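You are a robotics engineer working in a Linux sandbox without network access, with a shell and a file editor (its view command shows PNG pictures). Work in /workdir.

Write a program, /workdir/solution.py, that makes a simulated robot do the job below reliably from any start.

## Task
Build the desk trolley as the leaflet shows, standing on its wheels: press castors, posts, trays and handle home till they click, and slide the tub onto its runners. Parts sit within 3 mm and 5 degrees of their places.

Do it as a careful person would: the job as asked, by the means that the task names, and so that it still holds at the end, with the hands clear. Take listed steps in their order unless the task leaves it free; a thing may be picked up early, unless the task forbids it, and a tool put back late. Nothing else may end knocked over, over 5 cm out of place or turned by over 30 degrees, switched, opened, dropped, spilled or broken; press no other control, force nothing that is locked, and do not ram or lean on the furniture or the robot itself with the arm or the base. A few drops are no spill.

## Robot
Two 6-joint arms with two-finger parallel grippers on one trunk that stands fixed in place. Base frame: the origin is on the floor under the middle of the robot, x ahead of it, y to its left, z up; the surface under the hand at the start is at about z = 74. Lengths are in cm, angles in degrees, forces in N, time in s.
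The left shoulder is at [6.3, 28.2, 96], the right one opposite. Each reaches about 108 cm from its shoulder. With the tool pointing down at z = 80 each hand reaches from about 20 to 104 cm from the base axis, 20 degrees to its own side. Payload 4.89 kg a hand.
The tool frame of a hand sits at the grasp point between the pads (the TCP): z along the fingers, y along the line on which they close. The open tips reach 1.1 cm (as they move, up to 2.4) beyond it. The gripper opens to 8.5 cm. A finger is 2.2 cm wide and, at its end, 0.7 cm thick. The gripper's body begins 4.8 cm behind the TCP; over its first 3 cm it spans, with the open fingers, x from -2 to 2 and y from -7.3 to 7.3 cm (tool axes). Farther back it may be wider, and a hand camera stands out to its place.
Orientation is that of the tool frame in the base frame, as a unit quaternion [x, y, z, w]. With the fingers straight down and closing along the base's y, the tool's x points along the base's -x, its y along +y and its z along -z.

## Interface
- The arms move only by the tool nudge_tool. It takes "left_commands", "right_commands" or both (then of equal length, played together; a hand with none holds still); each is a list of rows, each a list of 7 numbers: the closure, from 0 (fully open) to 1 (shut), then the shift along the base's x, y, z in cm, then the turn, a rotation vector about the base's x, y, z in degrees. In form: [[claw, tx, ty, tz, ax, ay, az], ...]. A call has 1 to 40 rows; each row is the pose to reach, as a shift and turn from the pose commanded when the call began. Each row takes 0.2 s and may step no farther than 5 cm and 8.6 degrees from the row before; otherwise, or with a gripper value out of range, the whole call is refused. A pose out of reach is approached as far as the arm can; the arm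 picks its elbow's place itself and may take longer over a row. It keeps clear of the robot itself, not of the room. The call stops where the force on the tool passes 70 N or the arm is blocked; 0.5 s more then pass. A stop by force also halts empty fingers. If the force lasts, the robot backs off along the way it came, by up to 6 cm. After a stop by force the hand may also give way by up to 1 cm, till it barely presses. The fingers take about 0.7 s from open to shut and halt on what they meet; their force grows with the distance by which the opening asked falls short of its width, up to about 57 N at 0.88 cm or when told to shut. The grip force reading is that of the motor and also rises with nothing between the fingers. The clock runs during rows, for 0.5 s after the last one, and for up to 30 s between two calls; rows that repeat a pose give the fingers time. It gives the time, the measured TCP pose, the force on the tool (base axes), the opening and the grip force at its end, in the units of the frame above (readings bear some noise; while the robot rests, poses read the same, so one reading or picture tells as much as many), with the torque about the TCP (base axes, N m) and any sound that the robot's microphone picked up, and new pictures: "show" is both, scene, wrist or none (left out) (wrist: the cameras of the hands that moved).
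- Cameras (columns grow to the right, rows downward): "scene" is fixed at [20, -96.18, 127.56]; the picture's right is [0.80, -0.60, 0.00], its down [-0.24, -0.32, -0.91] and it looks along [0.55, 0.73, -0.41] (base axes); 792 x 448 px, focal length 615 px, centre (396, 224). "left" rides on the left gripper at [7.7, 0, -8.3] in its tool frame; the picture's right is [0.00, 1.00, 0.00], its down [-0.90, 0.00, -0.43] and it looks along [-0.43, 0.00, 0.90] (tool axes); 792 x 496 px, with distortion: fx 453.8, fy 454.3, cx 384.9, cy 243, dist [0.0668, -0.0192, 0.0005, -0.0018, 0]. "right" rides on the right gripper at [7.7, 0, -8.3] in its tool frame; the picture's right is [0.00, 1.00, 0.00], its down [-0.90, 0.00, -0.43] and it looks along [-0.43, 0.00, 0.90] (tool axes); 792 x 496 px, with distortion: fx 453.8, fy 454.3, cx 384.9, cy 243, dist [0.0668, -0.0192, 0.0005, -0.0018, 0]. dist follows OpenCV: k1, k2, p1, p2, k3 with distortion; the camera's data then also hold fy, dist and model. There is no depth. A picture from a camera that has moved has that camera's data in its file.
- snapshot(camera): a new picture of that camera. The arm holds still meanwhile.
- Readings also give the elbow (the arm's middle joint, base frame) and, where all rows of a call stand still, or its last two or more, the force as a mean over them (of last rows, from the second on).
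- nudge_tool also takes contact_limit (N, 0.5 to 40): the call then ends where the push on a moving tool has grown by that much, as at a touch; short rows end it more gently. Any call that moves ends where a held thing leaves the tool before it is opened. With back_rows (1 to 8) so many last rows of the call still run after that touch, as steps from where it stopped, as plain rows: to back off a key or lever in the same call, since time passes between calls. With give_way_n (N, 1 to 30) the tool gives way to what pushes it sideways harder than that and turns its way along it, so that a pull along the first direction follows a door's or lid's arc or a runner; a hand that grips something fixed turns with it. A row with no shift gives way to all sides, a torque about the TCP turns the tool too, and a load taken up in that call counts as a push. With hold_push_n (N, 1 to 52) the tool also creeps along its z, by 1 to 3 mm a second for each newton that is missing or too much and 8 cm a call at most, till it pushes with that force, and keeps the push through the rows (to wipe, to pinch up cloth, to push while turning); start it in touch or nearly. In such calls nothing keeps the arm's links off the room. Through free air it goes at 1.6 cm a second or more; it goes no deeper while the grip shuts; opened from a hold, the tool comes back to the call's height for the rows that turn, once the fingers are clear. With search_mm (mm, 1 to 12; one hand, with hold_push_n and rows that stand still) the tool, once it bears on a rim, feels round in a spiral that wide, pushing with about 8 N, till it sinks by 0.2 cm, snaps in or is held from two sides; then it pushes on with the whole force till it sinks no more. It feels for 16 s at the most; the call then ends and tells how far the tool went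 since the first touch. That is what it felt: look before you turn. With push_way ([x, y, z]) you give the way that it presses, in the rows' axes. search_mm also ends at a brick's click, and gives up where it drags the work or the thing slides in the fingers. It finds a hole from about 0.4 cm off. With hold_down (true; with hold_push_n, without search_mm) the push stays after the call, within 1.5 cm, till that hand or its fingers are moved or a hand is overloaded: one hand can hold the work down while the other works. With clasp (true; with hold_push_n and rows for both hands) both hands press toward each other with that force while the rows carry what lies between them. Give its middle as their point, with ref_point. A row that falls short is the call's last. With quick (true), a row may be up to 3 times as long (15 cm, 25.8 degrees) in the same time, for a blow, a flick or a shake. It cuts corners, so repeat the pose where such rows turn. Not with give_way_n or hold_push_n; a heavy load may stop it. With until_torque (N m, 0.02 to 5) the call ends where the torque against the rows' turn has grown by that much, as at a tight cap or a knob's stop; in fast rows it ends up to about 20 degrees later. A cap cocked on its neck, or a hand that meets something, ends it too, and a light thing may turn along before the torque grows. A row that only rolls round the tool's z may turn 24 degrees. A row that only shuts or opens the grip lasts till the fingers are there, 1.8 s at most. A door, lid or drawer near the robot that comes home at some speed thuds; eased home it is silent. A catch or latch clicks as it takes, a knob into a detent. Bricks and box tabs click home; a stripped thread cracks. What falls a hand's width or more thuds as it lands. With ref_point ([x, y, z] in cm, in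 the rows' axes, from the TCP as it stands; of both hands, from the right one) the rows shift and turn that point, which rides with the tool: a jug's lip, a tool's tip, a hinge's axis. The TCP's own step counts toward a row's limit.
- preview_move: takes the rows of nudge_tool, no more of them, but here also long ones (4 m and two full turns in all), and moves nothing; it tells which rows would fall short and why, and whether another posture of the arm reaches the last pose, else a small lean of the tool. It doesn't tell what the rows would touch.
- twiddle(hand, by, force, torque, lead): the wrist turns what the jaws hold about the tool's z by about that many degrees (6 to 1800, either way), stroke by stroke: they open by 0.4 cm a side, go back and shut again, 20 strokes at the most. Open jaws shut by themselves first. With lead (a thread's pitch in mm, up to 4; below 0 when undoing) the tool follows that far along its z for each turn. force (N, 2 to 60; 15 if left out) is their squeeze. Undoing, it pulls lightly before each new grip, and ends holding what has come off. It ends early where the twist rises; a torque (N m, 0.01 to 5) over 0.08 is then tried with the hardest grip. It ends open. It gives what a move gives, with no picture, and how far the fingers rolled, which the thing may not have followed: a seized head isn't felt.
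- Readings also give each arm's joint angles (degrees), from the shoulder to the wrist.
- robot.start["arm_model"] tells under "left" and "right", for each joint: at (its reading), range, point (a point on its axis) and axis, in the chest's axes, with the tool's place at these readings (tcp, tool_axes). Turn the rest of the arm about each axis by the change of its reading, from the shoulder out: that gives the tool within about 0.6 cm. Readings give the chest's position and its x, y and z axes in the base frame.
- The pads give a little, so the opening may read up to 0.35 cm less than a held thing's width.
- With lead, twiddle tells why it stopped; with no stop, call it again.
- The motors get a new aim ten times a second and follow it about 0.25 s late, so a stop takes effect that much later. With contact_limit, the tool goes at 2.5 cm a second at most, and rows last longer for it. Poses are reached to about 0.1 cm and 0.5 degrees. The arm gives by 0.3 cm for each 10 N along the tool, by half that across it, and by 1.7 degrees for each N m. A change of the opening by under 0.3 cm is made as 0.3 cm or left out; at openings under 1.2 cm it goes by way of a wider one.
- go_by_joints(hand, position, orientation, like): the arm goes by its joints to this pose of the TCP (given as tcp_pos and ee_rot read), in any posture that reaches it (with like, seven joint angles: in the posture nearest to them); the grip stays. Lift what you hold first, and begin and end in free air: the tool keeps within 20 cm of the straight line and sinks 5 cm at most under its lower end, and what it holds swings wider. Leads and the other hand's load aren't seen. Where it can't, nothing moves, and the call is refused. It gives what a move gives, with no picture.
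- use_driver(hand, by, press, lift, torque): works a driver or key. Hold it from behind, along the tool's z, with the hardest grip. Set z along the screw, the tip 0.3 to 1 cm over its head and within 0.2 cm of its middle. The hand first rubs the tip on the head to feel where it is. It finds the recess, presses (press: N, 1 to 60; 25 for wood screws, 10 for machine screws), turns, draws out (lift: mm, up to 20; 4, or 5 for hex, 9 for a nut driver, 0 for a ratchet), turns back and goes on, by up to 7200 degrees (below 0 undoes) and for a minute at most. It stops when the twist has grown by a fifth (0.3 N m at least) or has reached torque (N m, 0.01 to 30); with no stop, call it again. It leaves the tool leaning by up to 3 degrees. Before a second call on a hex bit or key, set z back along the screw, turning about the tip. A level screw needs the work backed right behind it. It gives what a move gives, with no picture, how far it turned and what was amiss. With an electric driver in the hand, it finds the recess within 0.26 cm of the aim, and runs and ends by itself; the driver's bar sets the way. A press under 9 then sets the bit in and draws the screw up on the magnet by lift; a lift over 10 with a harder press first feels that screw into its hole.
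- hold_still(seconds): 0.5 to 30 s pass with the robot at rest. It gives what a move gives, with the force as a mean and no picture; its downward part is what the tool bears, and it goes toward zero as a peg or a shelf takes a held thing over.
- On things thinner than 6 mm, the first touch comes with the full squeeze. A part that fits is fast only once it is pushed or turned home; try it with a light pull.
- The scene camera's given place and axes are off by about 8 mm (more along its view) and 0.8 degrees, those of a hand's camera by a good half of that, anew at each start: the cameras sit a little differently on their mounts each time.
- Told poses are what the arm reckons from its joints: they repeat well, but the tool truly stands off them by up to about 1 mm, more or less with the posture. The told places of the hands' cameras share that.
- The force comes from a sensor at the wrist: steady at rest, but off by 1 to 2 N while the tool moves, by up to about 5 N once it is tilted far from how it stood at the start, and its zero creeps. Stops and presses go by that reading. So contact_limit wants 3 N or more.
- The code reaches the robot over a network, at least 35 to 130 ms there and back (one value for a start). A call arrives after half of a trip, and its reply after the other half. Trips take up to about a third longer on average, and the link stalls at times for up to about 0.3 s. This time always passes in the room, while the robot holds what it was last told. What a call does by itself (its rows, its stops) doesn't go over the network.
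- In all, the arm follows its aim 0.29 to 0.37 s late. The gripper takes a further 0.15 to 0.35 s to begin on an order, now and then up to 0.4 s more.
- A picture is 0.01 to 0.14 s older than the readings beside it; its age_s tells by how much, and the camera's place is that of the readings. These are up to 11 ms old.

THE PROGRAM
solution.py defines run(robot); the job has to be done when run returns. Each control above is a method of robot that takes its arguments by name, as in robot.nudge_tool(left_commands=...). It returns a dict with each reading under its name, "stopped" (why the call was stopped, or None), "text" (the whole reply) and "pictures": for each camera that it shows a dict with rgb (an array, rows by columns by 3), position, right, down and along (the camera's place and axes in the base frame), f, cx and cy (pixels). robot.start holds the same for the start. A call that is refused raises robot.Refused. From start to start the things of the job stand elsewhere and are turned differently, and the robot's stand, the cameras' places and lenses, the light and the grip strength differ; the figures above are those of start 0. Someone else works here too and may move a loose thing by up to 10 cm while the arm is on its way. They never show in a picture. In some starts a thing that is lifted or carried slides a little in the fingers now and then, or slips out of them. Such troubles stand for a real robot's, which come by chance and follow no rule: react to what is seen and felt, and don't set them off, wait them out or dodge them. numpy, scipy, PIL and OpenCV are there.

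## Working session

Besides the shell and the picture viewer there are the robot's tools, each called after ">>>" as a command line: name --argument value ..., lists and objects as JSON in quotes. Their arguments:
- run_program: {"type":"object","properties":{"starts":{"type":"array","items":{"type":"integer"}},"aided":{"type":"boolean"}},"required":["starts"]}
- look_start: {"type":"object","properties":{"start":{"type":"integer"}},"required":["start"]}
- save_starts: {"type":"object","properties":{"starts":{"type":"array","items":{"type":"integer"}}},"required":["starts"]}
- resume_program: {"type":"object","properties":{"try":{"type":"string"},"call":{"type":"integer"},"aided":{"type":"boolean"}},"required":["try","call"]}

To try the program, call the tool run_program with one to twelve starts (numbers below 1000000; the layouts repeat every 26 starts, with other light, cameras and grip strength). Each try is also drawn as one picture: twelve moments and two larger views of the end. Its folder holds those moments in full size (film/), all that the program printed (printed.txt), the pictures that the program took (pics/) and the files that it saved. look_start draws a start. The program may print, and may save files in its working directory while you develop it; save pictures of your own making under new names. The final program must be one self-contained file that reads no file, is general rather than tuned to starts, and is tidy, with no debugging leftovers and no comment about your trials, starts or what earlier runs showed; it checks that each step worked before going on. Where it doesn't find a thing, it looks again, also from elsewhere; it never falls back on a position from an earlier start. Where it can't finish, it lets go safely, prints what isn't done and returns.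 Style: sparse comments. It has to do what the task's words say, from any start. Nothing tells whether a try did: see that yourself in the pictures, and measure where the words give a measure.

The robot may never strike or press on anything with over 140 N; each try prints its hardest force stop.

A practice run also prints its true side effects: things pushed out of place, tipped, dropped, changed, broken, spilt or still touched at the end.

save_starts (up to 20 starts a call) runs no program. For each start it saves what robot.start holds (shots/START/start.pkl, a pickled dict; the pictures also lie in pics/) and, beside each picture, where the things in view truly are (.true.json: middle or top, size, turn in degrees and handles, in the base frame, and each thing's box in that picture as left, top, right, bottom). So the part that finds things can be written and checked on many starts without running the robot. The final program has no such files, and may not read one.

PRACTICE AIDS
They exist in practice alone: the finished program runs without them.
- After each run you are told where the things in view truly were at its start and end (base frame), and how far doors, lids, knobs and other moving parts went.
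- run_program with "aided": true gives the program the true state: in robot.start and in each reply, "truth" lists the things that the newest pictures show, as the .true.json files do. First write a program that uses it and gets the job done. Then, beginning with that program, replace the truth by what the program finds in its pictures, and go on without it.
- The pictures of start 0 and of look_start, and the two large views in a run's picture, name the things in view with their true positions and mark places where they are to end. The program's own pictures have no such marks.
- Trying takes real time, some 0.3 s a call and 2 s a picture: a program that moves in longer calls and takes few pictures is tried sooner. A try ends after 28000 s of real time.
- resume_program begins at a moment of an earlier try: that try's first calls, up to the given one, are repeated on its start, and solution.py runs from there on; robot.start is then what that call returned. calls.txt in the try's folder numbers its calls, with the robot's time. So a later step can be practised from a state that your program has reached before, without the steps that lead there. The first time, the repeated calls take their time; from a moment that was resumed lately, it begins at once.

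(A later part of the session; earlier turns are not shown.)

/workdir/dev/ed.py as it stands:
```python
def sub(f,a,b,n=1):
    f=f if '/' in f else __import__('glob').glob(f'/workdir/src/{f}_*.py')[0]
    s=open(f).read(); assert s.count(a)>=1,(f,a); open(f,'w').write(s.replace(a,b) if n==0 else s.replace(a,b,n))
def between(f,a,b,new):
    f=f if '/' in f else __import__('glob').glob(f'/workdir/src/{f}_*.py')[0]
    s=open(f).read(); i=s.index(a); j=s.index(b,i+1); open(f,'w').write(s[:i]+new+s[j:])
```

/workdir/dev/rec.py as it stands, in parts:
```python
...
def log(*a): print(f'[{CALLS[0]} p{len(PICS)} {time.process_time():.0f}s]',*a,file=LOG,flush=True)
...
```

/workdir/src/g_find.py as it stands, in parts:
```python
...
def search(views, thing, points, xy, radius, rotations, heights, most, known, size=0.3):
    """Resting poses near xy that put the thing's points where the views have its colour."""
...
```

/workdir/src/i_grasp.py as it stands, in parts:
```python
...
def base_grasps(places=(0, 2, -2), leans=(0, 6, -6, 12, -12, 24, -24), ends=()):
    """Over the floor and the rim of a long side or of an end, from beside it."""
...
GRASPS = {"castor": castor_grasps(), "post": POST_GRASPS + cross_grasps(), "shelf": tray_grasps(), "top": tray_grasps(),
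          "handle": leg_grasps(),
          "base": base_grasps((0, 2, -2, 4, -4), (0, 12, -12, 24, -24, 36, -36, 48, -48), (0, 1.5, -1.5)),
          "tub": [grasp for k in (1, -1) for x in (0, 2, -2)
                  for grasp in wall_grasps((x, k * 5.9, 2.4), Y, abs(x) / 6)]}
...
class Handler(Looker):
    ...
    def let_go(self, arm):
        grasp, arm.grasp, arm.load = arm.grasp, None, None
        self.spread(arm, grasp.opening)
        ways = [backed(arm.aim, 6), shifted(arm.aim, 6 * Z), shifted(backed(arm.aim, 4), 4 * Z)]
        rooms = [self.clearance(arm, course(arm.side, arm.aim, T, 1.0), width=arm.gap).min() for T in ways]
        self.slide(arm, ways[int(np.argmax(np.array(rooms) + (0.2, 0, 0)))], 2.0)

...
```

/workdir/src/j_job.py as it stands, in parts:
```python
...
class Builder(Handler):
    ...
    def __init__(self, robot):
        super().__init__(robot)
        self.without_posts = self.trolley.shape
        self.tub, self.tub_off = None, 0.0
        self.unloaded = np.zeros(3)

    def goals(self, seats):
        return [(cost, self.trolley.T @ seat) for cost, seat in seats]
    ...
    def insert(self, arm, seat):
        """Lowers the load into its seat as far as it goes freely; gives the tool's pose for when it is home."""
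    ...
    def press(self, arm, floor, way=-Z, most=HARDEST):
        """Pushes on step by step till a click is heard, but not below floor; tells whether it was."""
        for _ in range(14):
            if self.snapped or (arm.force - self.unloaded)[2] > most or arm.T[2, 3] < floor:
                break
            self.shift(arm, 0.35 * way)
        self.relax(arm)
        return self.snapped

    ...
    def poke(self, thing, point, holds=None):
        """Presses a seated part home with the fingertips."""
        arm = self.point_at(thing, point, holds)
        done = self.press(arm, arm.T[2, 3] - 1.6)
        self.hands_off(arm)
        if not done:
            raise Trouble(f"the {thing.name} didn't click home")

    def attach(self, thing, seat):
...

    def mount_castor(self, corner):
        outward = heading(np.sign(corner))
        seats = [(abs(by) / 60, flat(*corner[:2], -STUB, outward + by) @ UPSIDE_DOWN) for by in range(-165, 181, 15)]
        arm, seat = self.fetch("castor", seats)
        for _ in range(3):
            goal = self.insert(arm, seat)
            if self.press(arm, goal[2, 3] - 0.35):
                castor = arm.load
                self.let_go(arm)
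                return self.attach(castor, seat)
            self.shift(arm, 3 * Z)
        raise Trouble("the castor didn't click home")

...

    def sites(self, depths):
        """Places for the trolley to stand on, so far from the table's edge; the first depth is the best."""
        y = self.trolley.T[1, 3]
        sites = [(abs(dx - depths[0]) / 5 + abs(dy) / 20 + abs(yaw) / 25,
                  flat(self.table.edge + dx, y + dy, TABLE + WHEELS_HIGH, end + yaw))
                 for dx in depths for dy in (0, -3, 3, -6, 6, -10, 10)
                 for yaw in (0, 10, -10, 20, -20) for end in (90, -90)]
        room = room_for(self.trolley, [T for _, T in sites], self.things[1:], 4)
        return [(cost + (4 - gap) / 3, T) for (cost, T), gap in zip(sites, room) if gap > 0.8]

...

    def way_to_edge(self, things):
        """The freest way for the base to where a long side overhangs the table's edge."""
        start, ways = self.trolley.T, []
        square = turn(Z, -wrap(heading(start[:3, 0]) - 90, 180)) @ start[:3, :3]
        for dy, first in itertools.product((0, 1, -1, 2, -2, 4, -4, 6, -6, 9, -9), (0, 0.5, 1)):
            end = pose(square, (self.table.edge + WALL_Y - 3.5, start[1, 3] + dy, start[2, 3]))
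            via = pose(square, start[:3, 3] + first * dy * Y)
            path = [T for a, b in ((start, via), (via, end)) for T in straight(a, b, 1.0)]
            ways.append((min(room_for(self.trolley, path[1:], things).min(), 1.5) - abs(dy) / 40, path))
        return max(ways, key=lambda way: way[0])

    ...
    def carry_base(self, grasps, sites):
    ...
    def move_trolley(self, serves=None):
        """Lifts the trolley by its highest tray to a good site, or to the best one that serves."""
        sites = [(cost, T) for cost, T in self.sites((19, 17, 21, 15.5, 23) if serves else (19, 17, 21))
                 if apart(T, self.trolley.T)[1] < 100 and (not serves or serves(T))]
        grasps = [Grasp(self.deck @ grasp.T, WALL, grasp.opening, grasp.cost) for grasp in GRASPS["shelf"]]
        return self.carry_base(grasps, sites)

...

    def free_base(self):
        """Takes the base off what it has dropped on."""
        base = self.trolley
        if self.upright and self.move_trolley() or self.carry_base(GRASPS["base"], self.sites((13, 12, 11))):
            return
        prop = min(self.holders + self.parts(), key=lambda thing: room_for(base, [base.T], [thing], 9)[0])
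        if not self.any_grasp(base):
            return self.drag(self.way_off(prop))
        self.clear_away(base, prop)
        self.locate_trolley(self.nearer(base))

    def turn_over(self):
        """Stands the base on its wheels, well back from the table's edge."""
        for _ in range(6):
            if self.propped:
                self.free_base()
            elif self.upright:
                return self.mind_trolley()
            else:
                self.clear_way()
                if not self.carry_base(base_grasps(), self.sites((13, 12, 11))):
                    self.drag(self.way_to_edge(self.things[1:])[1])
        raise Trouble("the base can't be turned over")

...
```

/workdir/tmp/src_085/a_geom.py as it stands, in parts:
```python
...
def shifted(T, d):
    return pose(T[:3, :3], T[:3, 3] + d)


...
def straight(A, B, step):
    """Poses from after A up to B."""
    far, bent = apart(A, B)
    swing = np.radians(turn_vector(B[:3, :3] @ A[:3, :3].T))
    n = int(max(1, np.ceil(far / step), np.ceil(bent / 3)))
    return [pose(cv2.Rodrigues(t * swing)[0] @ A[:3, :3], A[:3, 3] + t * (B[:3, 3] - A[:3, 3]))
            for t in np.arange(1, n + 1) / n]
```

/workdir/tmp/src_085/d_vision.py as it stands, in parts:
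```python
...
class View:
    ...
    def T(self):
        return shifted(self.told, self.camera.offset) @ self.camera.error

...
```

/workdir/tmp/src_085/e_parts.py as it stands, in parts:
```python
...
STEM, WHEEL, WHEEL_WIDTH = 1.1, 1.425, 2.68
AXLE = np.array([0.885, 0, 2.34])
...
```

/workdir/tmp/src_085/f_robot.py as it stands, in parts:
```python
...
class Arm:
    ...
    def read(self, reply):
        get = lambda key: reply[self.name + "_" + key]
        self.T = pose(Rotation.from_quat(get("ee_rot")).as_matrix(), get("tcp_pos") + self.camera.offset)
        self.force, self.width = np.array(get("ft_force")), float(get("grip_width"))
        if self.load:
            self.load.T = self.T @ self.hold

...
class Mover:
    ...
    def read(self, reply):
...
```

View /workdir/runs/091_start15/film.png

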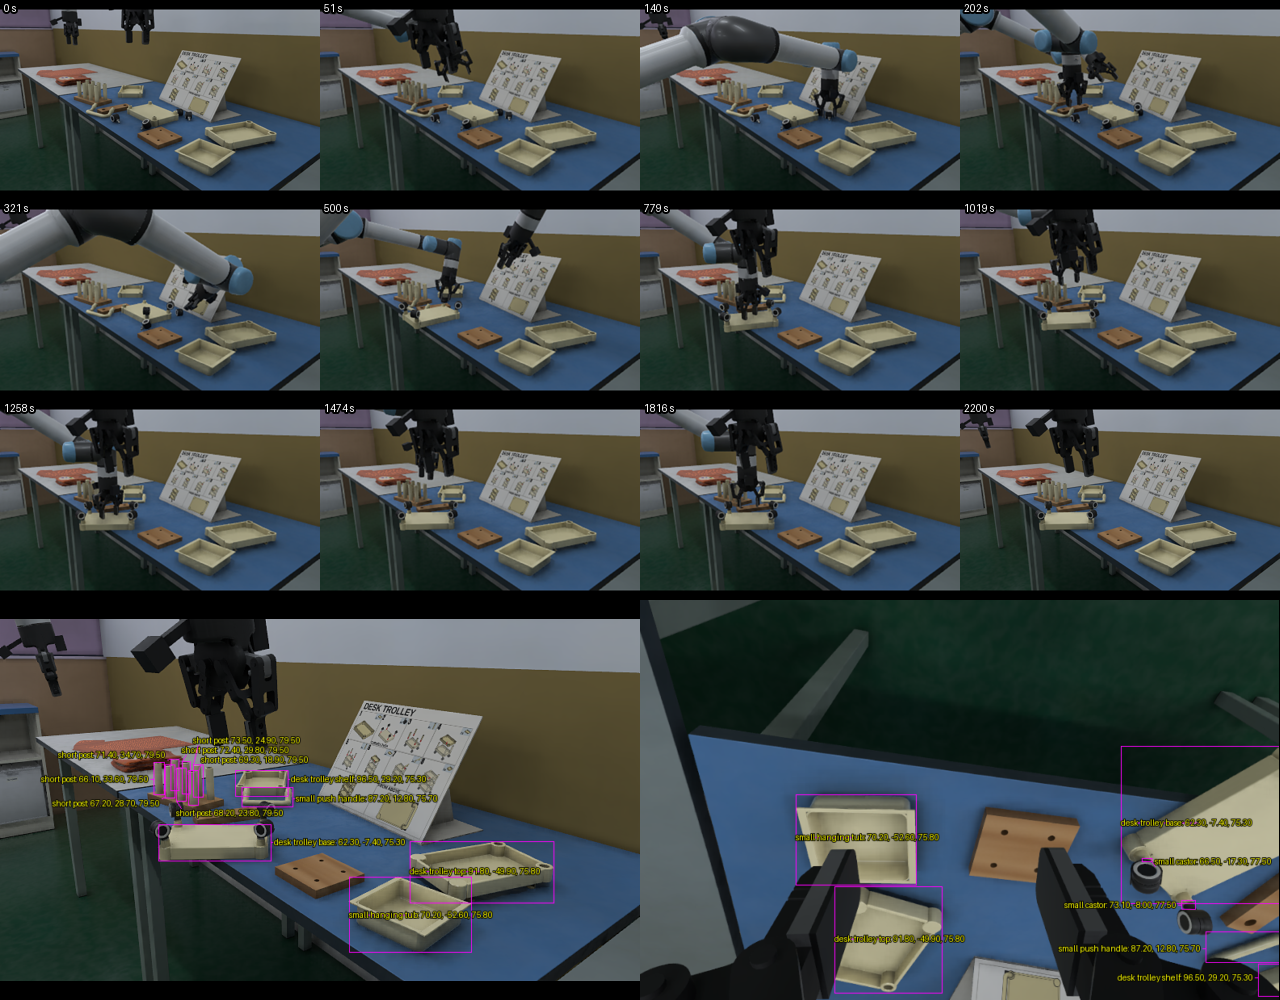

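```bash
cd /workdir/runs; grep -A12 '^\[255 p59' 091_start15/log.txt | cut -c1-200 | head -14; head -3 091_start15/calls.txt; sed -n 254,270p 091_start15/calls.txt | cut -c1-250; cd ../tmp; python3 pv.py 091_start15 55 56 57 58 59 60 -c 3 -s 0.66
```

```text
[255 p59 58s]    insert -> [-0.11  0.06  0.18] [ 0.5 -0.2  3.1] tool (74.63 2.94 81.12 y-104.7 t104.5)
[261 p59 58s]    relax (74.62 2.95 80.79 y-105.6 t103.2) [-4.   2.2 54.1] False
[268 p61 59s] !! measure the castor or the trolley is not where it was pics [59, 60] scores [0.72, 0.09]
[268 p61 59s] recover
[274 p64 61s] put_aside left
[274 p64 61s] set_down left (83.56 15.22 74.80 y156.6 t66.4)
[278 p64 61s]    STOP row 12 (left hand): touch; the  [82.67, 13.45, 77.9] [0.2, -0.2, 1.2]
[278 p64 61s]    relax (82.65 13.48 78.03 y-107.5 t164.0) [0.7 3.8 0.2] False
[312 p76 72s]    take_stock -> base(65.68 -3.23 76.60 y-1.0 t180.0) shelf(96.58 29.18 74.02 y52.9 t0.0) top(91.89 -49.89 75.12 y-15.9 t0.0) tub(70.29 -52.63 74.02 y97.4 t0.1) handle(67.83 10.59 77.09 
[312 p76 72s]      TRUE posts 8 [('base', [64.8, -2.7, 76.8], 167.0, 171), ('base', [65.7, -3.3, 75.3], 179.0, 180)]
[312 p76 72s] mount_castor [ 9.2 -5.7  0. ]
[319 p79 75s]    examine -> castor(83.76 14.90 74.87 y150.2 t67.0) pics [77, 76, 78] scores [0.77]
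[327 p80 76s]    approach -> right castor(83.72 14.84 74.94 y151.1 t68.2) G(w3.1 o4.6 c1.20) tool (81.86 12.34 77.46 y-126.4 t145.6) pics [79] scores [0.72]
1 2.0 s nudge_tool
2 4.4 s nudge_tool
3 4.5 s snapshot
254 463.1 s nudge_tool
255 464.8 s nudge_tool
256 465.9 s nudge_tool
257 467.1 s nudge_tool
258 468.3 s nudge_tool
259 469.4 s nudge_tool
260 470.6 s nudge_tool
261 471.7 s nudge_tool
262 473.0 s nudge_tool
263 474.2 s nudge_tool
264 475.9 s nudge_tool
265 476.9 s hold_still
266 477.0 s snapshot
267 478.2 s nudge_tool
268 478.3 s snapshot
269 481.9 s nudge_tool
270 482.0 s snapshot
```

```bash
cd /workdir; cat src/f_robot.py
```

```text
# ---------------------------------------------------------------- moving

OPEN = 8.5
TRUNK = 22.8, 30
KNUCKLES = np.array([(0, 5.7, -8.5, 1.2), (0, -5.7, -8.5, 1.2), (0, 0, -12.8, 4.0), (0, 0, -9, 4.0),
                     (8, 0, -9.8, -2.2)])
FOREARM_END = 7.9
LINK_RADII = np.array([8.9, 5.7, 6.7, 5.7, 5.4])
LINK, ALONG = portions(np.array([5, 1, 7, 3, 3]))
ALONG = ALONG + 0.5 / np.bincount(LINK)[LINK, None]
LINK_BALLS = np.eye(6)[LINK] * (1 - ALONG) + np.eye(6)[LINK + 1] * ALONG


def backed(T, by):
    return shifted(T, -by * T[:3, 2])


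def off_trunk(corners):
    return np.maximum(corners[:, -1, 0] - TRUNK[0], np.abs(corners[:, -1, 1]) - TRUNK[1])


def carried(points, poses):
    return points[:, :3] @ poses[:, :3, :3].transpose(0, 2, 1) + poses[:, None, :3, 3]


def off_itself(poses, corners):
    """How far the wrist keeps from the trunk, and the hand from its own forearm."""
    fold = np.linalg.norm(carried(KNUCKLES, poses) - corners[:, None, 3], axis=2) - KNUCKLES[:, 3] - FOREARM_END
    return np.minimum(fold.min(1), off_trunk(corners))


def nearest(P, r, things, care):
    """For each set of balls, its least distance from the things, up to care."""
    lo, hi = (P - r[:, None]).min(1), (P + r[:, None]).max(1)
    least = np.full(len(P), float(care))
    for thing in things:
        corners = thing.corners()
        near = ((lo < corners.max(0) + care) & (hi > corners.min(0) - care)).all(1)
        if near.any():
            least[near] = np.minimum(least[near], (thing.distance(P[near], r + care) - r).min(1))
    return least


def room_for(thing, poses, things, care=3.0):
    others = [other for other in things if other is not thing]
    return nearest(carried(thing.balls, np.asarray(poses)), thing.balls[:, 3], others, care)


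class Arm:
    def __init__(self, name):
        self.name, self.side = name, 1 if name == "left" else -1
        self.camera = Camera()
        self.claw, self.aim, self.short = 0.0, None, False
        self.grasp = self.load = self.hold = self.lay = None
        self.held_width = self.swing = 0.0

    def read(self, reply):
        get = lambda key: reply[self.name + "_" + key]
        self.T = pose(Rotation.from_quat(get("ee_rot")).as_matrix(), get("tcp_pos") + self.camera.offset)
        self.force, self.width = np.array(get("ft_force")), float(get("grip_width"))
        if self.load:
            self.load.T = self.T @ self.hold

    @property
    def gap(self):
        return round(max(self.width, 0.0), 1)

    @property
    def shoulder(self):
        return SHOULDER * (1, -self.side, 1)

    @property
    def rest(self):
        return pose(leaning(-10 * self.side, 10), (46, 46 * self.side, 104))

    def bearing(self, point):
        return heading(point - self.shoulder)

    def reaches(self, poses):
        return leeway(joints(self.side, poses)) >= 0

    def strain(self, poses):
        """A cost that grows toward the arm's limits, and is infinite at them."""
        q = joints(self.side, poses)
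        spare = np.minimum(leeway(q), 6 * off_itself(np.asarray(poses), skeleton(self.side, q)[1]))
        return np.where(spare > 2, np.maximum(1 - spare / 15, 0) ** 2, np.inf)

    def things(self, T=None, width=None):
        """The hand and the links as things in the other arm's way."""
        T = self.T if T is None else T
        points = skeleton(self.side, joints(self.side, [T]))[1][0]
        links = Shape()
        for a, b, r in zip(points, points[1:], LINK_RADII):
            links.rod(a - 0.85 * r * unit(b - a), b + 0.85 * r * unit(b - a), r)
        return [Thing("hand", hand_shape(self.gap if width is None else width), T), Thing("links", links, np.eye(4))]


class Mover:
    """The two arms among the things on the table."""

    def __init__(self, robot):
        self.robot = robot
        self.left, self.right = self.arms = [Arm(name) for name in HANDS]
        self.things = []
        self.snapped = False
        self.random = np.random.default_rng(1)
        self.read(robot.start)
        for arm in self.arms:
            arm.aim = arm.T

    def other(self, arm):
        return self.right if arm is self.left else self.left

    def read(self, reply):
        for arm in self.arms:
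            arm.read(reply)
        self.snapped |= any(line.startswith("heard") and ("snap" in line or "click" in line)
                            for line in reply["text"].split("\n"))
        for arm in self.arms:
            if arm.load and arm.width < 0.6 * arm.held_width:
                name, arm.load = arm.load.name, None
                raise Trouble(f"the {name} slipped out of the fingers")

    def pause(self):
        self.read(self.robot.hold_still(seconds=0.5))

    def look(self, arm):
        picture = self.robot.snapshot(camera=arm.name)["pictures"][arm.name]
        screens = [(hand_shape(arm.gap, False), arm.T)] + [thing.body for thing in self.other(arm).things()]
        return View(picture, arm.camera, screens)

    def follow(self, arm, poses, **options):
        """Runs through the poses; gives the reason if it was stopped."""
        poses = list(poses)
        while poses:
            rows = []
            for T in poses[:40]:
                row = np.hstack([arm.claw, T[:3, 3] - arm.aim[:3, 3], turn_vector(T[:3, :3] @ arm.aim[:3, :3].T)])
                if rows and (np.linalg.norm(row[4:] - rows[-1][4:]) > 8.4 or np.linalg.norm(row[4:]) > 150):
                    break
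                rows.append(row)
            try:
                reply = self.robot.nudge_tool(**{arm.name + "_commands": np.array(rows).tolist()}, **options)
            except self.robot.Refused as refusal:
                raise Trouble(f"a move was refused: {refusal}")
            aim, poses = poses[len(rows) - 1], poses[len(rows):]
            arm.read(reply)
            arm.short = "out of reach" in reply["text"] and max(apart(arm.T, aim)) > 0.8
            stopped = reply["stopped"] or arm.short and "out of reach"
            arm.aim = arm.T if stopped else aim
            self.read(reply)
            if stopped:
                return stopped

    def slide(self, arm, T, step=3.0, touch=None):
        """Straight to T. With touch, only till the push has grown by so much; tells whether it got there."""
        options = {"contact_limit": touch} if touch else {}
        for _ in range(3):
            stopped = self.follow(arm, [*course(arm.side, arm.aim, T, step), T], **options)
            if not stopped or "left the tool" not in stopped:
                break
        return not stopped

    def shift(self, arm, by, step=3.0, touch=None):
        return self.slide(arm, shifted(arm.aim, by), step, touch)

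    def settle(self, arm, goal, touch=None):
        """In free air: to goal as the joints read it. Tells whether the hand is there."""
        for _ in range(3):
            far, bent = apart(arm.T, goal)
            arm.aim = arm.T
            if far < 0.04 and bent < 0.2:
                return True
            if not self.slide(arm, goal, 1.5, touch if far > 0.3 else None):
                return False
        far, bent = apart(arm.T, goal)
        return far < 0.2 and bent < 1.0

    def relax(self, arm):
        """Takes the push off without moving."""
        self.slide(arm, arm.T)

    def spread(self, arm, width):
        claw = float(np.clip(1 - width / OPEN, 0, 1))
        if claw != arm.claw:
            arm.claw = claw
            for _ in range(4):
                before = arm.width
                if "force" in (self.follow(arm, [arm.aim] * 3) or ""):
                    raise Trouble("the fingers met something")
                if abs(arm.width - before) < 0.05 or abs(arm.width - width) < 0.15:
                    break

    def around(self, arm, skip=()):
        """The things in an arm's way; skip may name the other arm too."""
        other = self.other(arm)
        return [thing for thing in self.things if thing not in skip] + ([] if other in skip else other.things())

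    def clearance(self, arm, poses, things=None, width=None, care=3.0, anyway=False):
        """For each pose, how near the arm comes to the things; -99 if out of reach. With no width: as it is now."""
        poses, things = np.asarray(poses), self.around(arm) if things is None else things
        q = joints(arm.side, poses)
        corners = skeleton(arm.side, q)[1]
        good = (leeway(q) >= 0) & (off_itself(poses, corners) > 0) | anyway
        result = np.full(len(poses), -99.0)
        balls = filling(hand_shape(arm.gap if width is None else width), 0.3)
        if arm.load and width is None:
            balls = np.vstack([balls, np.column_stack([apply(arm.hold, arm.load.balls[:, :3]), arm.load.balls[:, 3]])])
        if good.any():
            P = np.concatenate([carried(balls, poses[good]), LINK_BALLS @ corners[good]], 1)
            r = np.concatenate([balls[:, 3], LINK_RADII[LINK]])
            result[good] = nearest(P, r, [thing for thing in things if thing is not arm.load], care)
        return result

    def drawn_in(self, arm, T):
        """The pose moved toward the shoulder till it is in reach."""
        toward = unit((arm.shoulder - T[:3, 3]) * (1, 1, 0))
        poses = [shifted(T, toward * d) for d in range(0, 40, 2)]
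        return poses[int(np.argmax(arm.reaches(poses)))]

    def routes(self, arm, A, B):
        """Plain and low ways first, unless the robot has just cut one short."""
        raised = lambda T, z: self.drawn_in(arm, shifted(T, (z - T[2, 3]) * Z))
        if not arm.short:
            yield [B]
            for high in max(A[2, 3], B[2, 3]) + np.array([0, 4, 8, 13, 19, 26, 34]):
                up, over = raised(A, high), raised(B, high)
                for low in np.arange(A[2, 3], min(high - 2, A[2, 3] + 13), 4) if arm.load else ():
                    yield [raised(A, low), over, B]
                yield [up, over, B]
                if arm.load and apart(A, B)[1] > 45:
                    yield [up, pose(B[:3, :3], up[:3, 3]), over, B]
                for shares in itertools.product((0.6, 0.8, 1), (0.7, 0.55, 0.4), (0.3, 0.7)) if arm.load else ():
                    corner = A[:3, 3] + (over[:3, 3] - A[:3, 3]) * shares
                    yield [raised(A, min(A[2, 3] + 2, high)), pose(B[:3, :3], corner), over, B]
        middle = course(arm.side, A, B, 4.0)
        back = [shifted(backed(T, 5), 5 * Z) for T in (A, B)]
        aside = lambda T, far: shifted(T, far * self.random.uniform((-1, -0.4, -0.2), (0.4, 1, 1)) * (1, arm.side, 1))
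        for k in range(60):
            via = aside(middle[self.random.integers(len(middle))], 28)
            yield [back[0], via, back[1], B] if k % 2 else [via, B]
        for k in range(120):
            yield [aside(A, 25), *[aside(arm.rest, 12)] * (k % 2), aside(B, 20), B]

    def route(self, arm, goal, things):
        """Stops on a way to goal that keeps well off the things, and the poses along it."""
        start = arm.aim
        trunk_room = lambda poses: off_trunk(skeleton(arm.side, joints(arm.side, poses))[1]) / 2
        ends = self.clearance(arm, [start, goal], things, anyway=np.array([True, False]))
        trunk_ends = trunk_room([start, goal])
        cramped = self.clearance(arm, [start], [])[0] < 0
        best = -np.inf, None, None
        for stops in self.routes(arm, start, goal) if ends[1] >= 0 else ():
            stops = [b for a, b in zip([start] + stops, stops) if max(apart(a, b)) > 0.01 or b is goal]
            path = np.concatenate([course(arm.side, a, b, 2.0) for a, b in zip([start] + stops, stops)])
            q = joints(arm.side, [start, *path])
            if np.abs(np.diff(q, axis=0)).max() > 25 or leeway(q).min() < min(leeway(q)[0], 0) - 0.5:
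                continue
            if arm.load and path[:, 0, 3].min() < min(start[0, 3], goal[0, 3], self.table.edge + 8) - 1:
                continue
            near = np.array([np.linalg.norm(path[:, :3, 3] - T[:3, 3], axis=1) for T in (start, goal)])
            wanted = lambda ends: (np.clip(ends, -1, 2)[:, None] - 0.25 + 0.12 * near).min(0).clip(None, 2.0)
            room = self.clearance(arm, path, things, anyway=np.arange(len(path)) < 3 * cramped)
            spare = np.minimum(room - wanted(ends), trunk_room(path) - wanted(trunk_ends)).min()
            if spare > best[0] and room.min() > np.clip(ends[0] - 0.1, -3, 0.3):
                best = spare, stops, path
            if best[0] >= 0:
                break
        return best[1:]

    def make_way(self, arm, poses):
        """Parks the other arm if it is idle and near any of the poses."""
        other = self.other(arm)
        if not other.grasp and self.clearance(arm, poses, other.things(), care=4, anyway=True).min() < 3:
            self.park(other)

    def travel(self, arm, goal, first=True):
        """To goal through free air; with first, an idle other arm has to make way."""
        other = self.other(arm)
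        if first and not other.grasp:
            path = self.route(arm, goal, self.around(arm, [other]))[1]
            if path is not None:
                self.make_way(arm, path)
        for _ in range(6):
            stops = self.route(arm, goal, self.around(arm))[0]
            if stops and all(self.slide(arm, T, 3.0 if arm.load else 4.5) for T in stops):
                break
            if stops and not arm.short:
                raise Trouble("the arm met something on its way")
            if first and not other.grasp:
                self.park(other)
        else:
            raise Trouble("there is no free way for the arm")
        if apart(arm.T, goal)[0] > 0.2 or apart(arm.T, goal)[1] > 0.7:
            self.pause()
        arm.aim = arm.T

    def park(self, arm):
        for up in (0, 8, 16):
            T = shifted(arm.rest, up * Z)
            if self.clearance(arm, [T])[0] > 2:
                return self.travel(arm, T, False) if apart(arm.T, T)[0] > 1 else None
```

View /workdir/tmp/a.png

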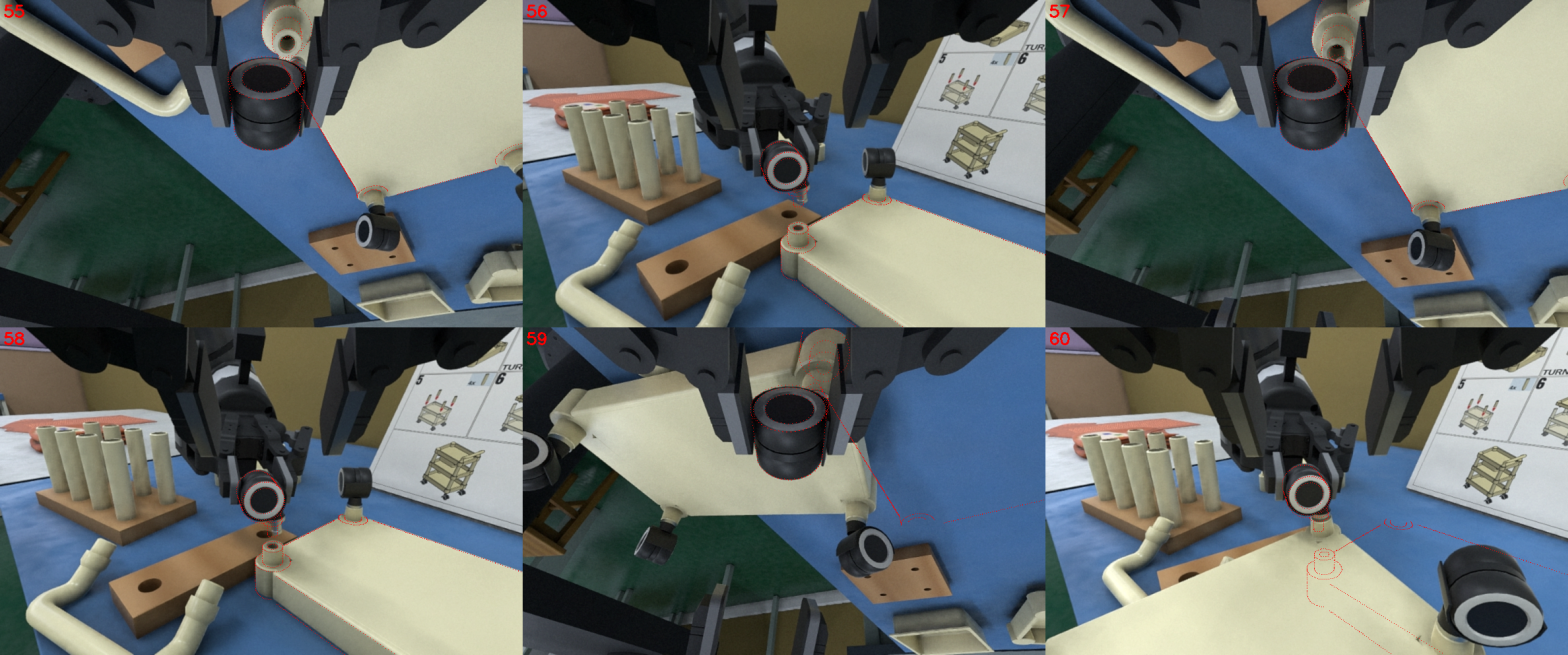

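```bash
cd /workdir/runs; python3 - <<'E'
import glob,re,collections
n=0; F=[]
for f in sorted(glob.glob('0[6-9]*/log.txt')):
    L=open(f).read().split('\n'); step=0; g=None
    for i,l in enumerate(L):
        m=re.search(r'== step (\d+)',l)
        if m: step=int(m.group(1))
        if 'approach ->' in l and 'castor' in l: g=re.search(r'G\(w([\d.]+)',l).group(1)
        if 1<=step<=4 and 'insert ->' in l:
            t=re.search(r't([\d.]+)\)$',l).group(1)
            for k in L[i+1:i+5]:
                if 'relax' in k:
                    fz=float(re.search(r'\[([^\]]*)\] (True|False)',k).group(1).split()[2]); ok=k.endswith('True'); F.append((g,float(t),fz,ok))
                    if not ok: print(f[:14],step,g,t,fz,'|',[x[x.index(']')+1:][:50].strip() for x in L[i+2:i+9] if re.search('!!|snap|insert',x)][:3])
                    break
print(len(F))
for g in sorted({x[0] for x in F}):
    v=[x for x in F if x[0]==g]; import numpy as np
    print(g,len(v),sum(not x[3] for x in v),np.percentile([x[1] for x in v],(0,10,50,90)).round(),np.percentile([x[2] for x in v],(10,50,90,100)).round())
E
grep -E 'relax' 091_start15/log.txt | head -5
```

```text
069_start341/l 1 2.7 155.0 0.1 | ['!! measure the castor or the trolley is not where']
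069_start341/l 1 2.7 154.4 -0.5 | ['insert -> [0.03 0.   0.13] [-0.2  0.3 -0.1] to', 'insert -> [-0.06  0.    0.22] [ 0.  -0.2 -0.1]']
069_start341/l 1 2.7 154.7 -0.1 | ['insert -> [-0.06  0.    0.22] [ 0.  -0.2 -0.1]', "!! mount_castor the castor didn't click home pics"]
069_start341/l 1 2.7 154.6 0.2 | ["!! mount_castor the castor didn't click home pics"]
069_start341/l 1 2.7 154.8 1.4 | ['insert -> [-3.94  2.   -2.14] [0.1 0.1 1.9] to']
069_start341/l 1 2.7 155.0 1.9 | ['insert -> [-4.04  1.97 -2.06] [-0.4  0.1  1.2]', "!! mount_castor the castor didn't click home pics"]
069_start341/l 1 2.7 154.8 1.2 | ["!! mount_castor the castor didn't click home pics"]
072_start372/l 1 2.7 154.3 52.3 | ['heard: snap']
077_start393/l 2 2.7 155.3 -0.7 | ['!! measure the castor or the trolley is not where']
086_start431/l 3 2.7 155.1 45.5 | ['insert -> [-0.05 -0.03  0.15] [ 0.5 -0.2 -0.1]', 'heard: snap']
091_start15/lo 4 3.1 104.5 54.1 | ['!! measure the castor or the trolley is not where']
576
2.7 501 10 [154. 154. 155. 155.] [14. 21. 30. 52.]
3.1 75 1 [104. 115. 136. 146.] [15. 22. 29. 54.]
[93 p32 36s]    relax (87.49 -20.91 81.48 y133.4 t154.2) [-0.1 -1.1 21.9] True
[132 p38 40s]    relax (74.99 -21.53 81.52 y-135.5 t154.6) [-2.5 -0.9 25.5] True
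[213 p51 50s]    relax (85.78 0.79 82.58 y-134.0 t154.1) [-0.6 -2.  25. ] True
[261 p59 58s]    relax (74.62 2.95 80.79 y-105.6 t103.2) [-4.   2.2 54.1] False
[278 p64 61s]    relax (82.65 13.48 78.03 y-107.5 t164.0) [0.7 3.8 0.2] False
```

```bash
cd /workdir/runs; for r in 072_start372:1 077_start393:2 086_start431:3; do d=${r%:*}; s=${r#*:}; echo "--- $d"; awk "/== step $s /{f=1} /== step $((s+1)) /{f=0} f" $d/log.txt | cut -c1-190 | head -24; done; grep -n -E 'AXLE|STEM|WHEEL' ../src/e_parts.py | head -20
```

```text
--- 072_start372
[53 p25 31s] == step 1 wall 227
[53 p25 31s] mount_castor [-9.2  5.7  0. ]
[60 p28 35s]    inspect -> castor(89.64 -37.37 74.89 y-86.4 t50.9) pics [25, 27, 26] scores [0.6]
[67 p29 35s]    approach -> right castor(89.67 -37.48 74.85 y-85.0 t50.9) G(w2.7 o4.2 c-0.00) tool (89.89 -39.91 77.00 y95.7 t177.1) pics [28] scores [0.81]
[69 p29 35s]    close -> 2.67
[77 p31 36s]    measure -> castor(92.12 -30.55 81.10 y-46.0 t1.4) base(86.60 -21.55 76.50 y89.9 t179.9) hold [1.98 0.13 3.03] swing -27.4 pics [29, 30] scores [0.66, 0.84]
[86 p31 36s]    insert -> [ 0.13 -0.04  0.32] [ 0.3 -0.6  3.4] tool (92.75 -31.15 81.74 y136.4 t154.3)
[95 p31 36s]    relax (92.87 -31.15 81.68 y136.1 t152.4) [-6.8 -3.7 52.3] False
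[96 p31 36s]    heard: snap
--- 077_start393
[96 p32 40s] == step 2 wall 329
[96 p32 40s] mount_castor [-9.2 -5.7  0. ]
[103 p35 43s]    inspect -> castor(74.07 -25.13 75.28 y-4.6 t27.9) pics [34, 33, 32] scores [0.63]
[109 p36 44s]    approach -> right castor(74.19 -25.12 75.21 y-4.4 t28.3) G(w2.7 o4.2 c-0.00) tool (76.47 -25.03 78.11 y175.7 t163.4) pics [35] scores [0.67]
[111 p36 44s]    close -> 2.68
[120 p38 45s]    measure -> castor(75.82 -15.56 81.24 y-134.8 t1.4) base(81.54 -6.43 76.61 y90.5 t179.8) hold [ 1.86 -0.11  3.  ] swing -28.1 pics [36, 37] scores [0.58, 0.79]
[126 p38 45s]    STOP row 4 (right hand): touch; the  [76.85, -14.71, 82.77] [0.0, -1.3, -0.1]
[132 p40 46s]    measure -> castor(75.87 -15.70 81.18 y-134.5 t0.2) base(81.52 -6.44 76.60 y90.4 t179.8) hold [ 1.85 -0.1   3.02] swing -26.3 pics [38, 39] scores [0.56, 0.78]
[140 p40 46s]    STOP row 3 (right hand): touch; the  [76.77, -14.76, 82.79] [0.4, -1.3, -0.2]
[146 p42 47s]    measure -> castor(75.88 -15.71 81.17 y-134.4 t0.2) base(81.53 -6.42 76.62 y90.5 t179.8) hold [ 1.84 -0.1   3.03] swing -26.1 pics [40, 41] scores [0.57, 0.77]
[154 p42 47s]    STOP row 3 (right hand): touch; the  [76.81, -14.75, 82.77] [0.6, -0.1, -0.1]
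[156 p42 47s]    STOP row 10 (right hand): touch; the [76.06, -15.49, 82.83] [0.9, 0.0, 2.4]
[156 p42 47s]    insert -> [0.45 0.43 1.41] [0.7 0.4 2.4] tool (76.06 -15.52 82.84 y43.8 t155.3)
[162 p42 47s]    relax (76.17 -15.42 80.63 y43.7 t155.3) [-0.1 -0.7 -0.7] False
[169 p44 48s] !! measure the castor or the trolley is not where it was pics [42, 43] scores [0.53, 0.36]
[169 p44 48s] recover
[175 p47 50s] put_aside right
[175 p47 50s] set_down right (94.61 -15.06 75.15 y-139.4 t28.3)
[179 p47 50s]    STOP row 10 (right hand): touch; the [93.22, -16.45, 79.06] [0.1, -0.4, 0.6]
[179 p47 50s]    relax (93.22 -16.48 79.07 y40.2 t176.7) [-0.1  0.   0.6] False
[211 p59 63s]    take_stock -> base(79.69 -9.10 76.63 y87.6 t179.9) shelf(91.00 33.73 74.00 y41.3 t0.0) top(92.05 -41.05 75.13 y-16.8 t0.0) tub(69.83 -49.98 74.03 y83.7 t0.1) handle(97.78 0.
[211 p59 63s] mount_castor [-9.2 -5.7  0. ]
[217 p62 66s]    inspect -> castor(94.33 -25.27 75.03 y-104.0 t52.0) pics [61, 59, 60] scores [0.67]
[225 p63 66s]    approach -> right castor(94.32 -25.32 74.95 y-104.1 t51.9) G(w2.7 o4.2 c-0.00) tool (93.68 -27.71 76.97 y75.6 t176.3) pics [62] scores [0.76]
--- 086_start431
[134 p38 36s] == step 3 wall 338
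[134 p38 36s] mount_castor [9.2 5.7 0. ]
[146 p41 39s]    examine -> castor(92.93 -16.01 75.09 y-114.0 t53.5) pics [38, 39, 40] scores [0.67]
[154 p42 39s]    approach -> right castor(92.95 -16.00 75.10 y-115.2 t53.1) G(w2.7 o4.2 c2.00) tool (91.76 -17.97 77.14 y65.3 t166.7) pics [41] scores [0.77]
[156 p42 39s]    close -> 2.68
[165 p44 40s]    measure -> castor(87.31 -2.39 81.39 y43.6 t1.6) base(81.58 -11.42 76.67 y89.2 t179.7) hold [1.79 0.   2.87] swing -29.5 pics [42, 43] scores [0.69, 0.76]
[174 p44 40s]    insert -> [0.   0.01 0.13] [ 0.1 -0.3  0.8] tool (87.67 -1.93 81.42 y-134.2 t155.1)
[184 p44 40s]    relax (87.82 -1.83 80.76 y-133.9 t153.2) [-6.3 -0.3 45.5] False
[191 p46 41s]    measure -> castor(87.43 -2.25 81.80 y45.7 t0.5) base(81.79 -11.24 76.63 y88.9 t179.8) hold [1.53 0.01 2.35] swing -18.8 pics [44, 45] scores [0.67, 0.77]
[198 p48 42s]    measure -> castor(87.72 -2.13 79.96 y43.9 t0.4) base(81.77 -11.24 76.65 y88.9 t179.8) hold [1.5  0.03 2.36] swing -18.5 pics [46, 47] scores [0.67, 0.78]
[207 p48 42s]    insert -> [-0.05 -0.03  0.15] [ 0.5 -0.2 -0.1] tool (87.85 -1.89 80.86 y-135.9 t155.1)
[213 p48 42s]    heard: snap
[213 p48 42s]    relax (87.98 -1.87 80.72 y-135.9 t153.8) [-2.6 -3.  28.8] True
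6:STEM, WHEEL, WHEEL_WIDTH = 1.1, 1.425, 2.68
7:AXLE = np.array([0.885, 0, 2.34])
9:WHEELS_HIGH = STUB + AXLE[2] + WHEEL
41:    s = Shape().rod(-STEM * Z, 0 * Z, 0.38, 3, (1, 0)).rod(0 * Z, 0.34 * Z, 0.735, 2)
43:    s.rod(AXLE - 1.33 * Y, AXLE + 1.33 * Y, WHEEL, caps=(1.5, 1.5))
45:    return s.ring(AXLE - 1.33 * Y, Y, 0.956, 2).ring(AXLE + 1.33 * Y, Y, 0.956, 2)
56:    return swung(np.eye(4), turn(Y, degrees), AXLE)
```

```bash
cd /workdir; mkdir -p tmp/src_091; cp src/*.py tmp/src_091/; PYTHONPATH=dev python3 - <<'E'
from ed import *
sub('j','''        self.unloaded = np.zeros(3)

''','''        self.unloaded, self.pushed = np.zeros(3), 0.0

''')
sub('j','''            if self.snapped or (arm.force - self.unloaded)[2] > most or arm.T[2, 3] < floor:
                break
''','''            self.pushed = (arm.force - self.unloaded)[2]
            if self.snapped or self.pushed > most or arm.T[2, 3] < floor:
                break
''')
sub('j','''    def mount_castor(self, corner):
''','''    def mount_castor(self, corner):
        """A castor that jams is pressed on with the fingertips, since the base would come up with it."""
''')
sub('j','''            goal = self.insert(arm, seat)
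            if self.press(arm, goal[2, 3] - 0.35):
                castor = arm.load
                self.let_go(arm)
                return self.attach(castor, seat)
''','''            castor, goal = arm.load, self.insert(arm, seat)
            done = self.press(arm, goal[2, 3] - 0.35)
            if done or self.pushed > 30:
                self.let_go(arm)
                castor.T = self.trolley.T @ seat
                if not done:
                    self.poke(castor, AXLE + WHEEL * Z)
                return self.attach(castor, seat)
''')
sub('j','''    def sites(self, depths):''','''    def sites(self, depths, yaws=(0, 10, -10, 20, -20)):''')
sub('j','''                 for dx in depths for dy in (0, -3, 3, -6, 6, -10, 10)
                 for yaw in (0, 10, -10, 20, -20) for end in (90, -90)]
''','''                 for dx in depths for dy in (0, -3, 3, -6, 6, -10, 10) for yaw in yaws for end in (90, -90)]
''')
between('j','''    def way_to_edge(self, things):''','''            ways.append((min(room_for''','''    def way_to_edge(self, things):
        """The freest way for the base to where it overhangs the table's edge."""
        start, ways = self.trolley.T, []
        for dy, first in itertools.product((0, 1, -1, 2, -2, 4, -4, 6, -6, 9, -9), (0, 0.5, 1)):
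            via, end = shifted(start, first * dy * Y), shifted(start, (self.table.edge + 3.2 - start[0, 3], dy, 0))
            path = [T for a, b in ((start, via), (via, end)) for T in straight(a, b, 1.0)]
''')
sub('j','''    def free_base(self):
''','''    def carry_anyhow(self):
        """Stands the base on its wheels by any grasp, and turned any way."""
        return self.carry_base(GRASPS["base"], self.sites((13, 11, 15), range(-90, 90, 15)))

    def free_base(self):
''')
sub('j','''self.move_trolley() or self.carry_base(GRASPS["base"], self.sites((13, 12, 11))):''','''self.move_trolley() or self.carry_anyhow():''')
sub('j','''                if not self.carry_base(base_grasps(), self.sites((13, 12, 11))):
''','''                at_edge = self.trolley.T[0, 3] < self.table.edge + 4.5
                if not (self.carry_base(base_grasps(), self.sites((13, 12, 11))) or at_edge and self.carry_anyhow()):
''')
E
grep -n 'WALL_Y' src/e_parts.py | head -2; grep -n -A10 'def way_to_edge' src/j_job.py; awk 'length>120' src/*.py; dev/r.sh 091_start15 216 "MAXSTEP=6"
```

```text
4:WALL_X, WALL_Y, WALL, RIM, FLOOR = 10.34, 6.85, 0.64, 2.6, 0.55
16:    s = Shape().box((0.3 - WALL_X, 0.3 - WALL_Y, 0.03), (WALL_X - 0.3, WALL_Y - 0.3, FLOOR), 0)
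514:    def way_to_edge(self, things):
515-        """The freest way for the base to where it overhangs the table's edge."""
516-        start, ways = self.trolley.T, []
517-        for dy, first in itertools.product((0, 1, -1, 2, -2, 4, -4, 6, -6, 9, -9), (0, 0.5, 1)):
518-            via, end = shifted(start, first * dy * Y), shifted(start, (self.table.edge + 3.2 - start[0, 3], dy, 0))
519-            path = [T for a, b in ((start, via), (via, end)) for T in straight(a, b, 1.0)]
520-            ways.append((min(room_for(self.trolley, path[1:], things).min(), 1.5) - abs(dy) / 40, path))
521-        return max(ways, key=lambda way: way[0])
522-
523-    def rub(self, thing, grasps, path):
524-        """Draws a thing along the path under the fingertips; gives the arm, if one can reach it."""
```

>>> resume_program --try "091_start15" --call 216

```text
start 15: the program ran to its end; ended at 949 s after 284 calls; force stops 0; side effects: none; picture: runs/092_start15/film.png
truly, at the start (base frame, cm): desk trolley base middle [81.5, -11.5, 75.3], turned -90.0 degrees; small hanging tub middle [70.2, -52.6, 75.8], turned -83.0 degrees; small castor middle [93.1, -15.8, 74.7], turned -114.0 degrees; small castor middle [91.1, -25.5, 74.7], turned 54.0 degrees; small castor middle [65.5, -9.8, 74.7], turned 95.0 degrees; small castor middle [69.1, -21.6, 74.6], turned -69.0 degrees; short post middle [66.1, 33.6, 79.5], turned -78.0 degrees; short post middle [67.2, 28.7, 79.5], turned -78.0 degrees; short post middle [68.2, 23.8, 79.5], turned -78.0 degrees; short post middle [69.3, 18.9, 79.5], turned -78.0 degrees; desk trolley shelf middle [96.5, 29.2, 75.3], turned 53.0 degrees; desk trolley top middle [91.8, -49.9, 75.8], turned -16.0 degrees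; small push handle middle [63.8, 5.1, 75.7], turned -163.0 degrees; short post middle [71.4, 34.7, 79.5], turned -78.0 degrees; short post middle [72.4, 29.8, 79.5], turned -78.0 degrees; short post middle [73.5, 24.9, 79.5], turned -78.0 degrees
truly, at the end (base frame, cm): desk trolley base middle [78.6, -12.2, 80.4], turned 91.0 degrees; small hanging tub middle [70.2, -52.6, 75.8], turned -83.0 degrees; small castor middle [84.5, -21.3, 78.2], turned -51.0 degrees; small castor middle [73.1, -21.5, 78.2], turned -129.0 degrees; short post middle [66.1, 33.6, 79.5], turned -78.0 degrees; short post middle [67.2, 28.7, 79.5], turned -78.0 degrees; short post middle [68.2, 23.8, 79.5], turned -78.0 degrees; short post middle [75.4, -10.4, 80.5], turned 24.0 degrees; desk trolley shelf middle [96.5, 29.2, 75.3], turned 53.0 degrees; desk trolley top middle [91.8, -49.9, 75.8], turned -16.0 degrees; small push handle middle [87.0, 12.5, 75.7], turned -118.0 degrees; short post middle [71.4, 34.7, 79.5], turned -78.0 degrees; short post middle [72.4, 29.8, 79.5], turned -78.0 degrees; short post middle [73.5, 24.9, 79.5], turned -78.0 degrees; short post middle [84.4, -21.3, 85.4], turned -46.0 degrees; small castor hood middle [84.7, -20.6, 76.2], turned to -119.7 degrees (shut 0.0, open 360.0)
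truly, parts that move: small castor hood turns from 0 (shut) to 360 (open) degrees: -119.7 at the start, -119.7 to -119.7 on the way, -119.7 at the end
the castor slipped out of the fingers
the post slipped out of the fingers
```

```bash
cd /workdir/runs; cut -c1-200 092_start15/log.txt | head -42
```

```text
[216 p0 1s] == step 4 wall 215
[216 p0 1s] mount_castor [ 9.2 -5.7  0. ]
[224 p3 5s]    examine -> castor(69.47 -21.40 74.83 y-69.8 t66.6) pics [1, 0, 2] scores [0.78]
[233 p4 6s]    approach -> left castor(69.46 -21.37 74.79 y-70.7 t66.3) G(w3.1 o4.6 c1.40) tool (70.32 -21.41 77.64 y29.1 t138.9) pics [3] scores [0.8]
[235 p4 6s]    close -> 3.35
[236 p4 6s] put_aside left
[236 p4 7s] set_down left (65.22 -21.58 74.79 y-25.7 t66.3)
[238 p4 7s]    STOP row 13 (left hand): touch; the  [65.91, -20.98, 77.51] [0.3, 0.0, -0.8]
[238 p4 7s]    relax (65.89 -20.95 77.64 y73.8 t139.0) [ 0.3  0.  -0.8] False
[250 p7 10s]    examine -> castor(65.35 -21.63 74.85 y-24.9 t66.8) pics [5, 6, 4] scores [0.74]
[257 p8 10s]    approach -> left castor(65.32 -21.68 74.82 y-22.7 t67.3) G(w3.1 o4.6 c1.00) tool (66.67 -19.66 77.07 y64.8 t163.3) pics [7] scores [0.8]
[259 p8 10s]    close -> 3.31
[263 p8 10s]    STOP row 4 (left hand): the held thi [66.69, -19.67, 84.13] [0.1, -1.9, 1.0]
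[263 p8 10s]    travel left (66.68 -19.66 81.06 y64.9 t163.3) -> (74.38 2.21 84.26 y-135.9 t124.9) [-1.05  3.  ] other (46.00 -45.95 103.96 y-169.9 t169.7)
[263 p8 10s] !! insert the castor slipped out of the fingers pics [7] scores [0.8]
[263 p8 10s] recover
[293 p20 17s]    take_stock -> base(80.11 -8.41 76.64 y90.0 t179.9) shelf(96.58 29.18 74.02 y52.9 t0.0) top(91.88 -49.91 75.11 y-15.9 t0.0) tub(70.28 -52.65 74.01 y97.4 t0.0) handle(66.36 5.92 76.47 y
[293 p20 17s] mount_castor [ 9.2 -5.7  0. ]
[303 p23 20s]    examine -> castor(63.82 -9.06 74.88 y-145.1 t65.0) pics [22, 20, 21] scores [0.67]
[311 p24 20s]    approach -> left castor(63.80 -9.01 74.81 y-144.9 t65.4) G(w3.1 o4.6 c1.00) tool (64.63 -11.51 76.98 y123.2 t159.5) pics [23] scores [0.82]
[313 p24 20s]    close -> 3.31
[321 p26 21s]    measure -> castor(74.52 0.88 81.23 y135.8 t0.5) base(80.10 -8.42 76.63 y90.0 t179.8) hold [1.71 0.92 2.76]  pics [24, 25] scores [0.78, 0.82]
[325 p26 21s]    dip [-0.03  0.04  0.69] [0.1 0.  0.5]
[326 p26 21s]    insert -> [-0.02 -0.    0.2 ] [ 0.2 -0.3  1.3] tool (74.28 1.97 81.27 y43.9 t135.0)
[329 p26 21s]    heard: snap
[329 p26 21s]    relax (74.32 2.00 81.12 y43.7 t134.7) [-4.5  0.9 22. ] True
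[332 p26 21s] == step 5 wall 373
[332 p26 21s] turn_over
[332 p26 21s] clear_way
[332 p26 21s] clear_away handle(66.36 5.92 76.47 y-162.7 t132.9) lane(59.40 -9.42 74.00 y0.0 t0.0)
[340 p29 22s]    examine -> handle(66.33 5.92 76.52 y-163.0 t133.4) pics [26, 28, 27] scores [0.75]
[347 p30 22s]    approach -> left handle(66.35 5.93 76.57 y-162.7 t133.2) G(w2.0 o3.4 c0.26) tool (64.41 11.35 77.95 y-163.1 t178.2) pics [29] scores [0.77]
[349 p30 22s]    close -> 2.03
[350 p30 22s] put_aside left  None
[350 p30 22s] set_down left (88.29 14.86 76.51 y-117.7 t133.2)
[354 p30 23s]    STOP row 12 (left hand): touch; the  [83.14, 17.3, 77.81] [-0.1, 0.4, 1.4]
[354 p30 23s]    relax (83.12 17.33 77.94 y-118.3 t178.1) [0.2 1.8 0.6] True
[358 p30 23s] carry_base  
[358 p30 23s] drag 
[358 p30 23s] rub base(80.10 -8.42 76.63 y90.0 t179.8)  
[368 p31 23s]    approach -> left base(80.12 -8.37 76.58 y89.7 t179.8) G(w6.0 o6.0 c0.00) tool (80.09 -8.37 79.10 y89.4 t179.7) pics [30] scores [0.92]
[371 p31 23s]    bear_on -> (80.13 -8.38 78.60 y89.4 t179.8) [-1.2  0.4  8.6]
```

```bash
cd /workdir; dev/r.sh 091_start15 348 "MAXSTEP=5"; grep -n -B2 -A12 'def castor_shape' src/e_parts.py
```

```text
37-
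38-@functools.cache
39:def castor_shape():
40-    """From the seat of its collar, with the stem toward -z."""
41-    s = Shape().rod(-STEM * Z, 0 * Z, 0.38, 3, (1, 0)).rod(0 * Z, 0.34 * Z, 0.735, 2)
42-    s.rod(0.34 * Z, 1.3 * Z, 0.69, 3, (0, 0), r_end=0.6)
43-    s.rod(AXLE - 1.33 * Y, AXLE + 1.33 * Y, WHEEL, caps=(1.5, 1.5))
44-    s.rod((0.92, -1.32, 2.22), (0.92, 1.32, 2.22), 1.52, caps=(0.3, 0.3))
45-    return s.ring(AXLE - 1.33 * Y, Y, 0.956, 2).ring(AXLE + 1.33 * Y, Y, 0.956, 2)
46-
47-
48-@functools.cache
49-def post_shape():
50-    """From its shoulder, with the spigot toward -z."""
51-    s = Shape().rod(0 * Z, POST * Z, 1.01, caps=(1, 0)).rod(-SPIGOT * Z, 0 * Z, 0.8, caps=(1, 0))
```

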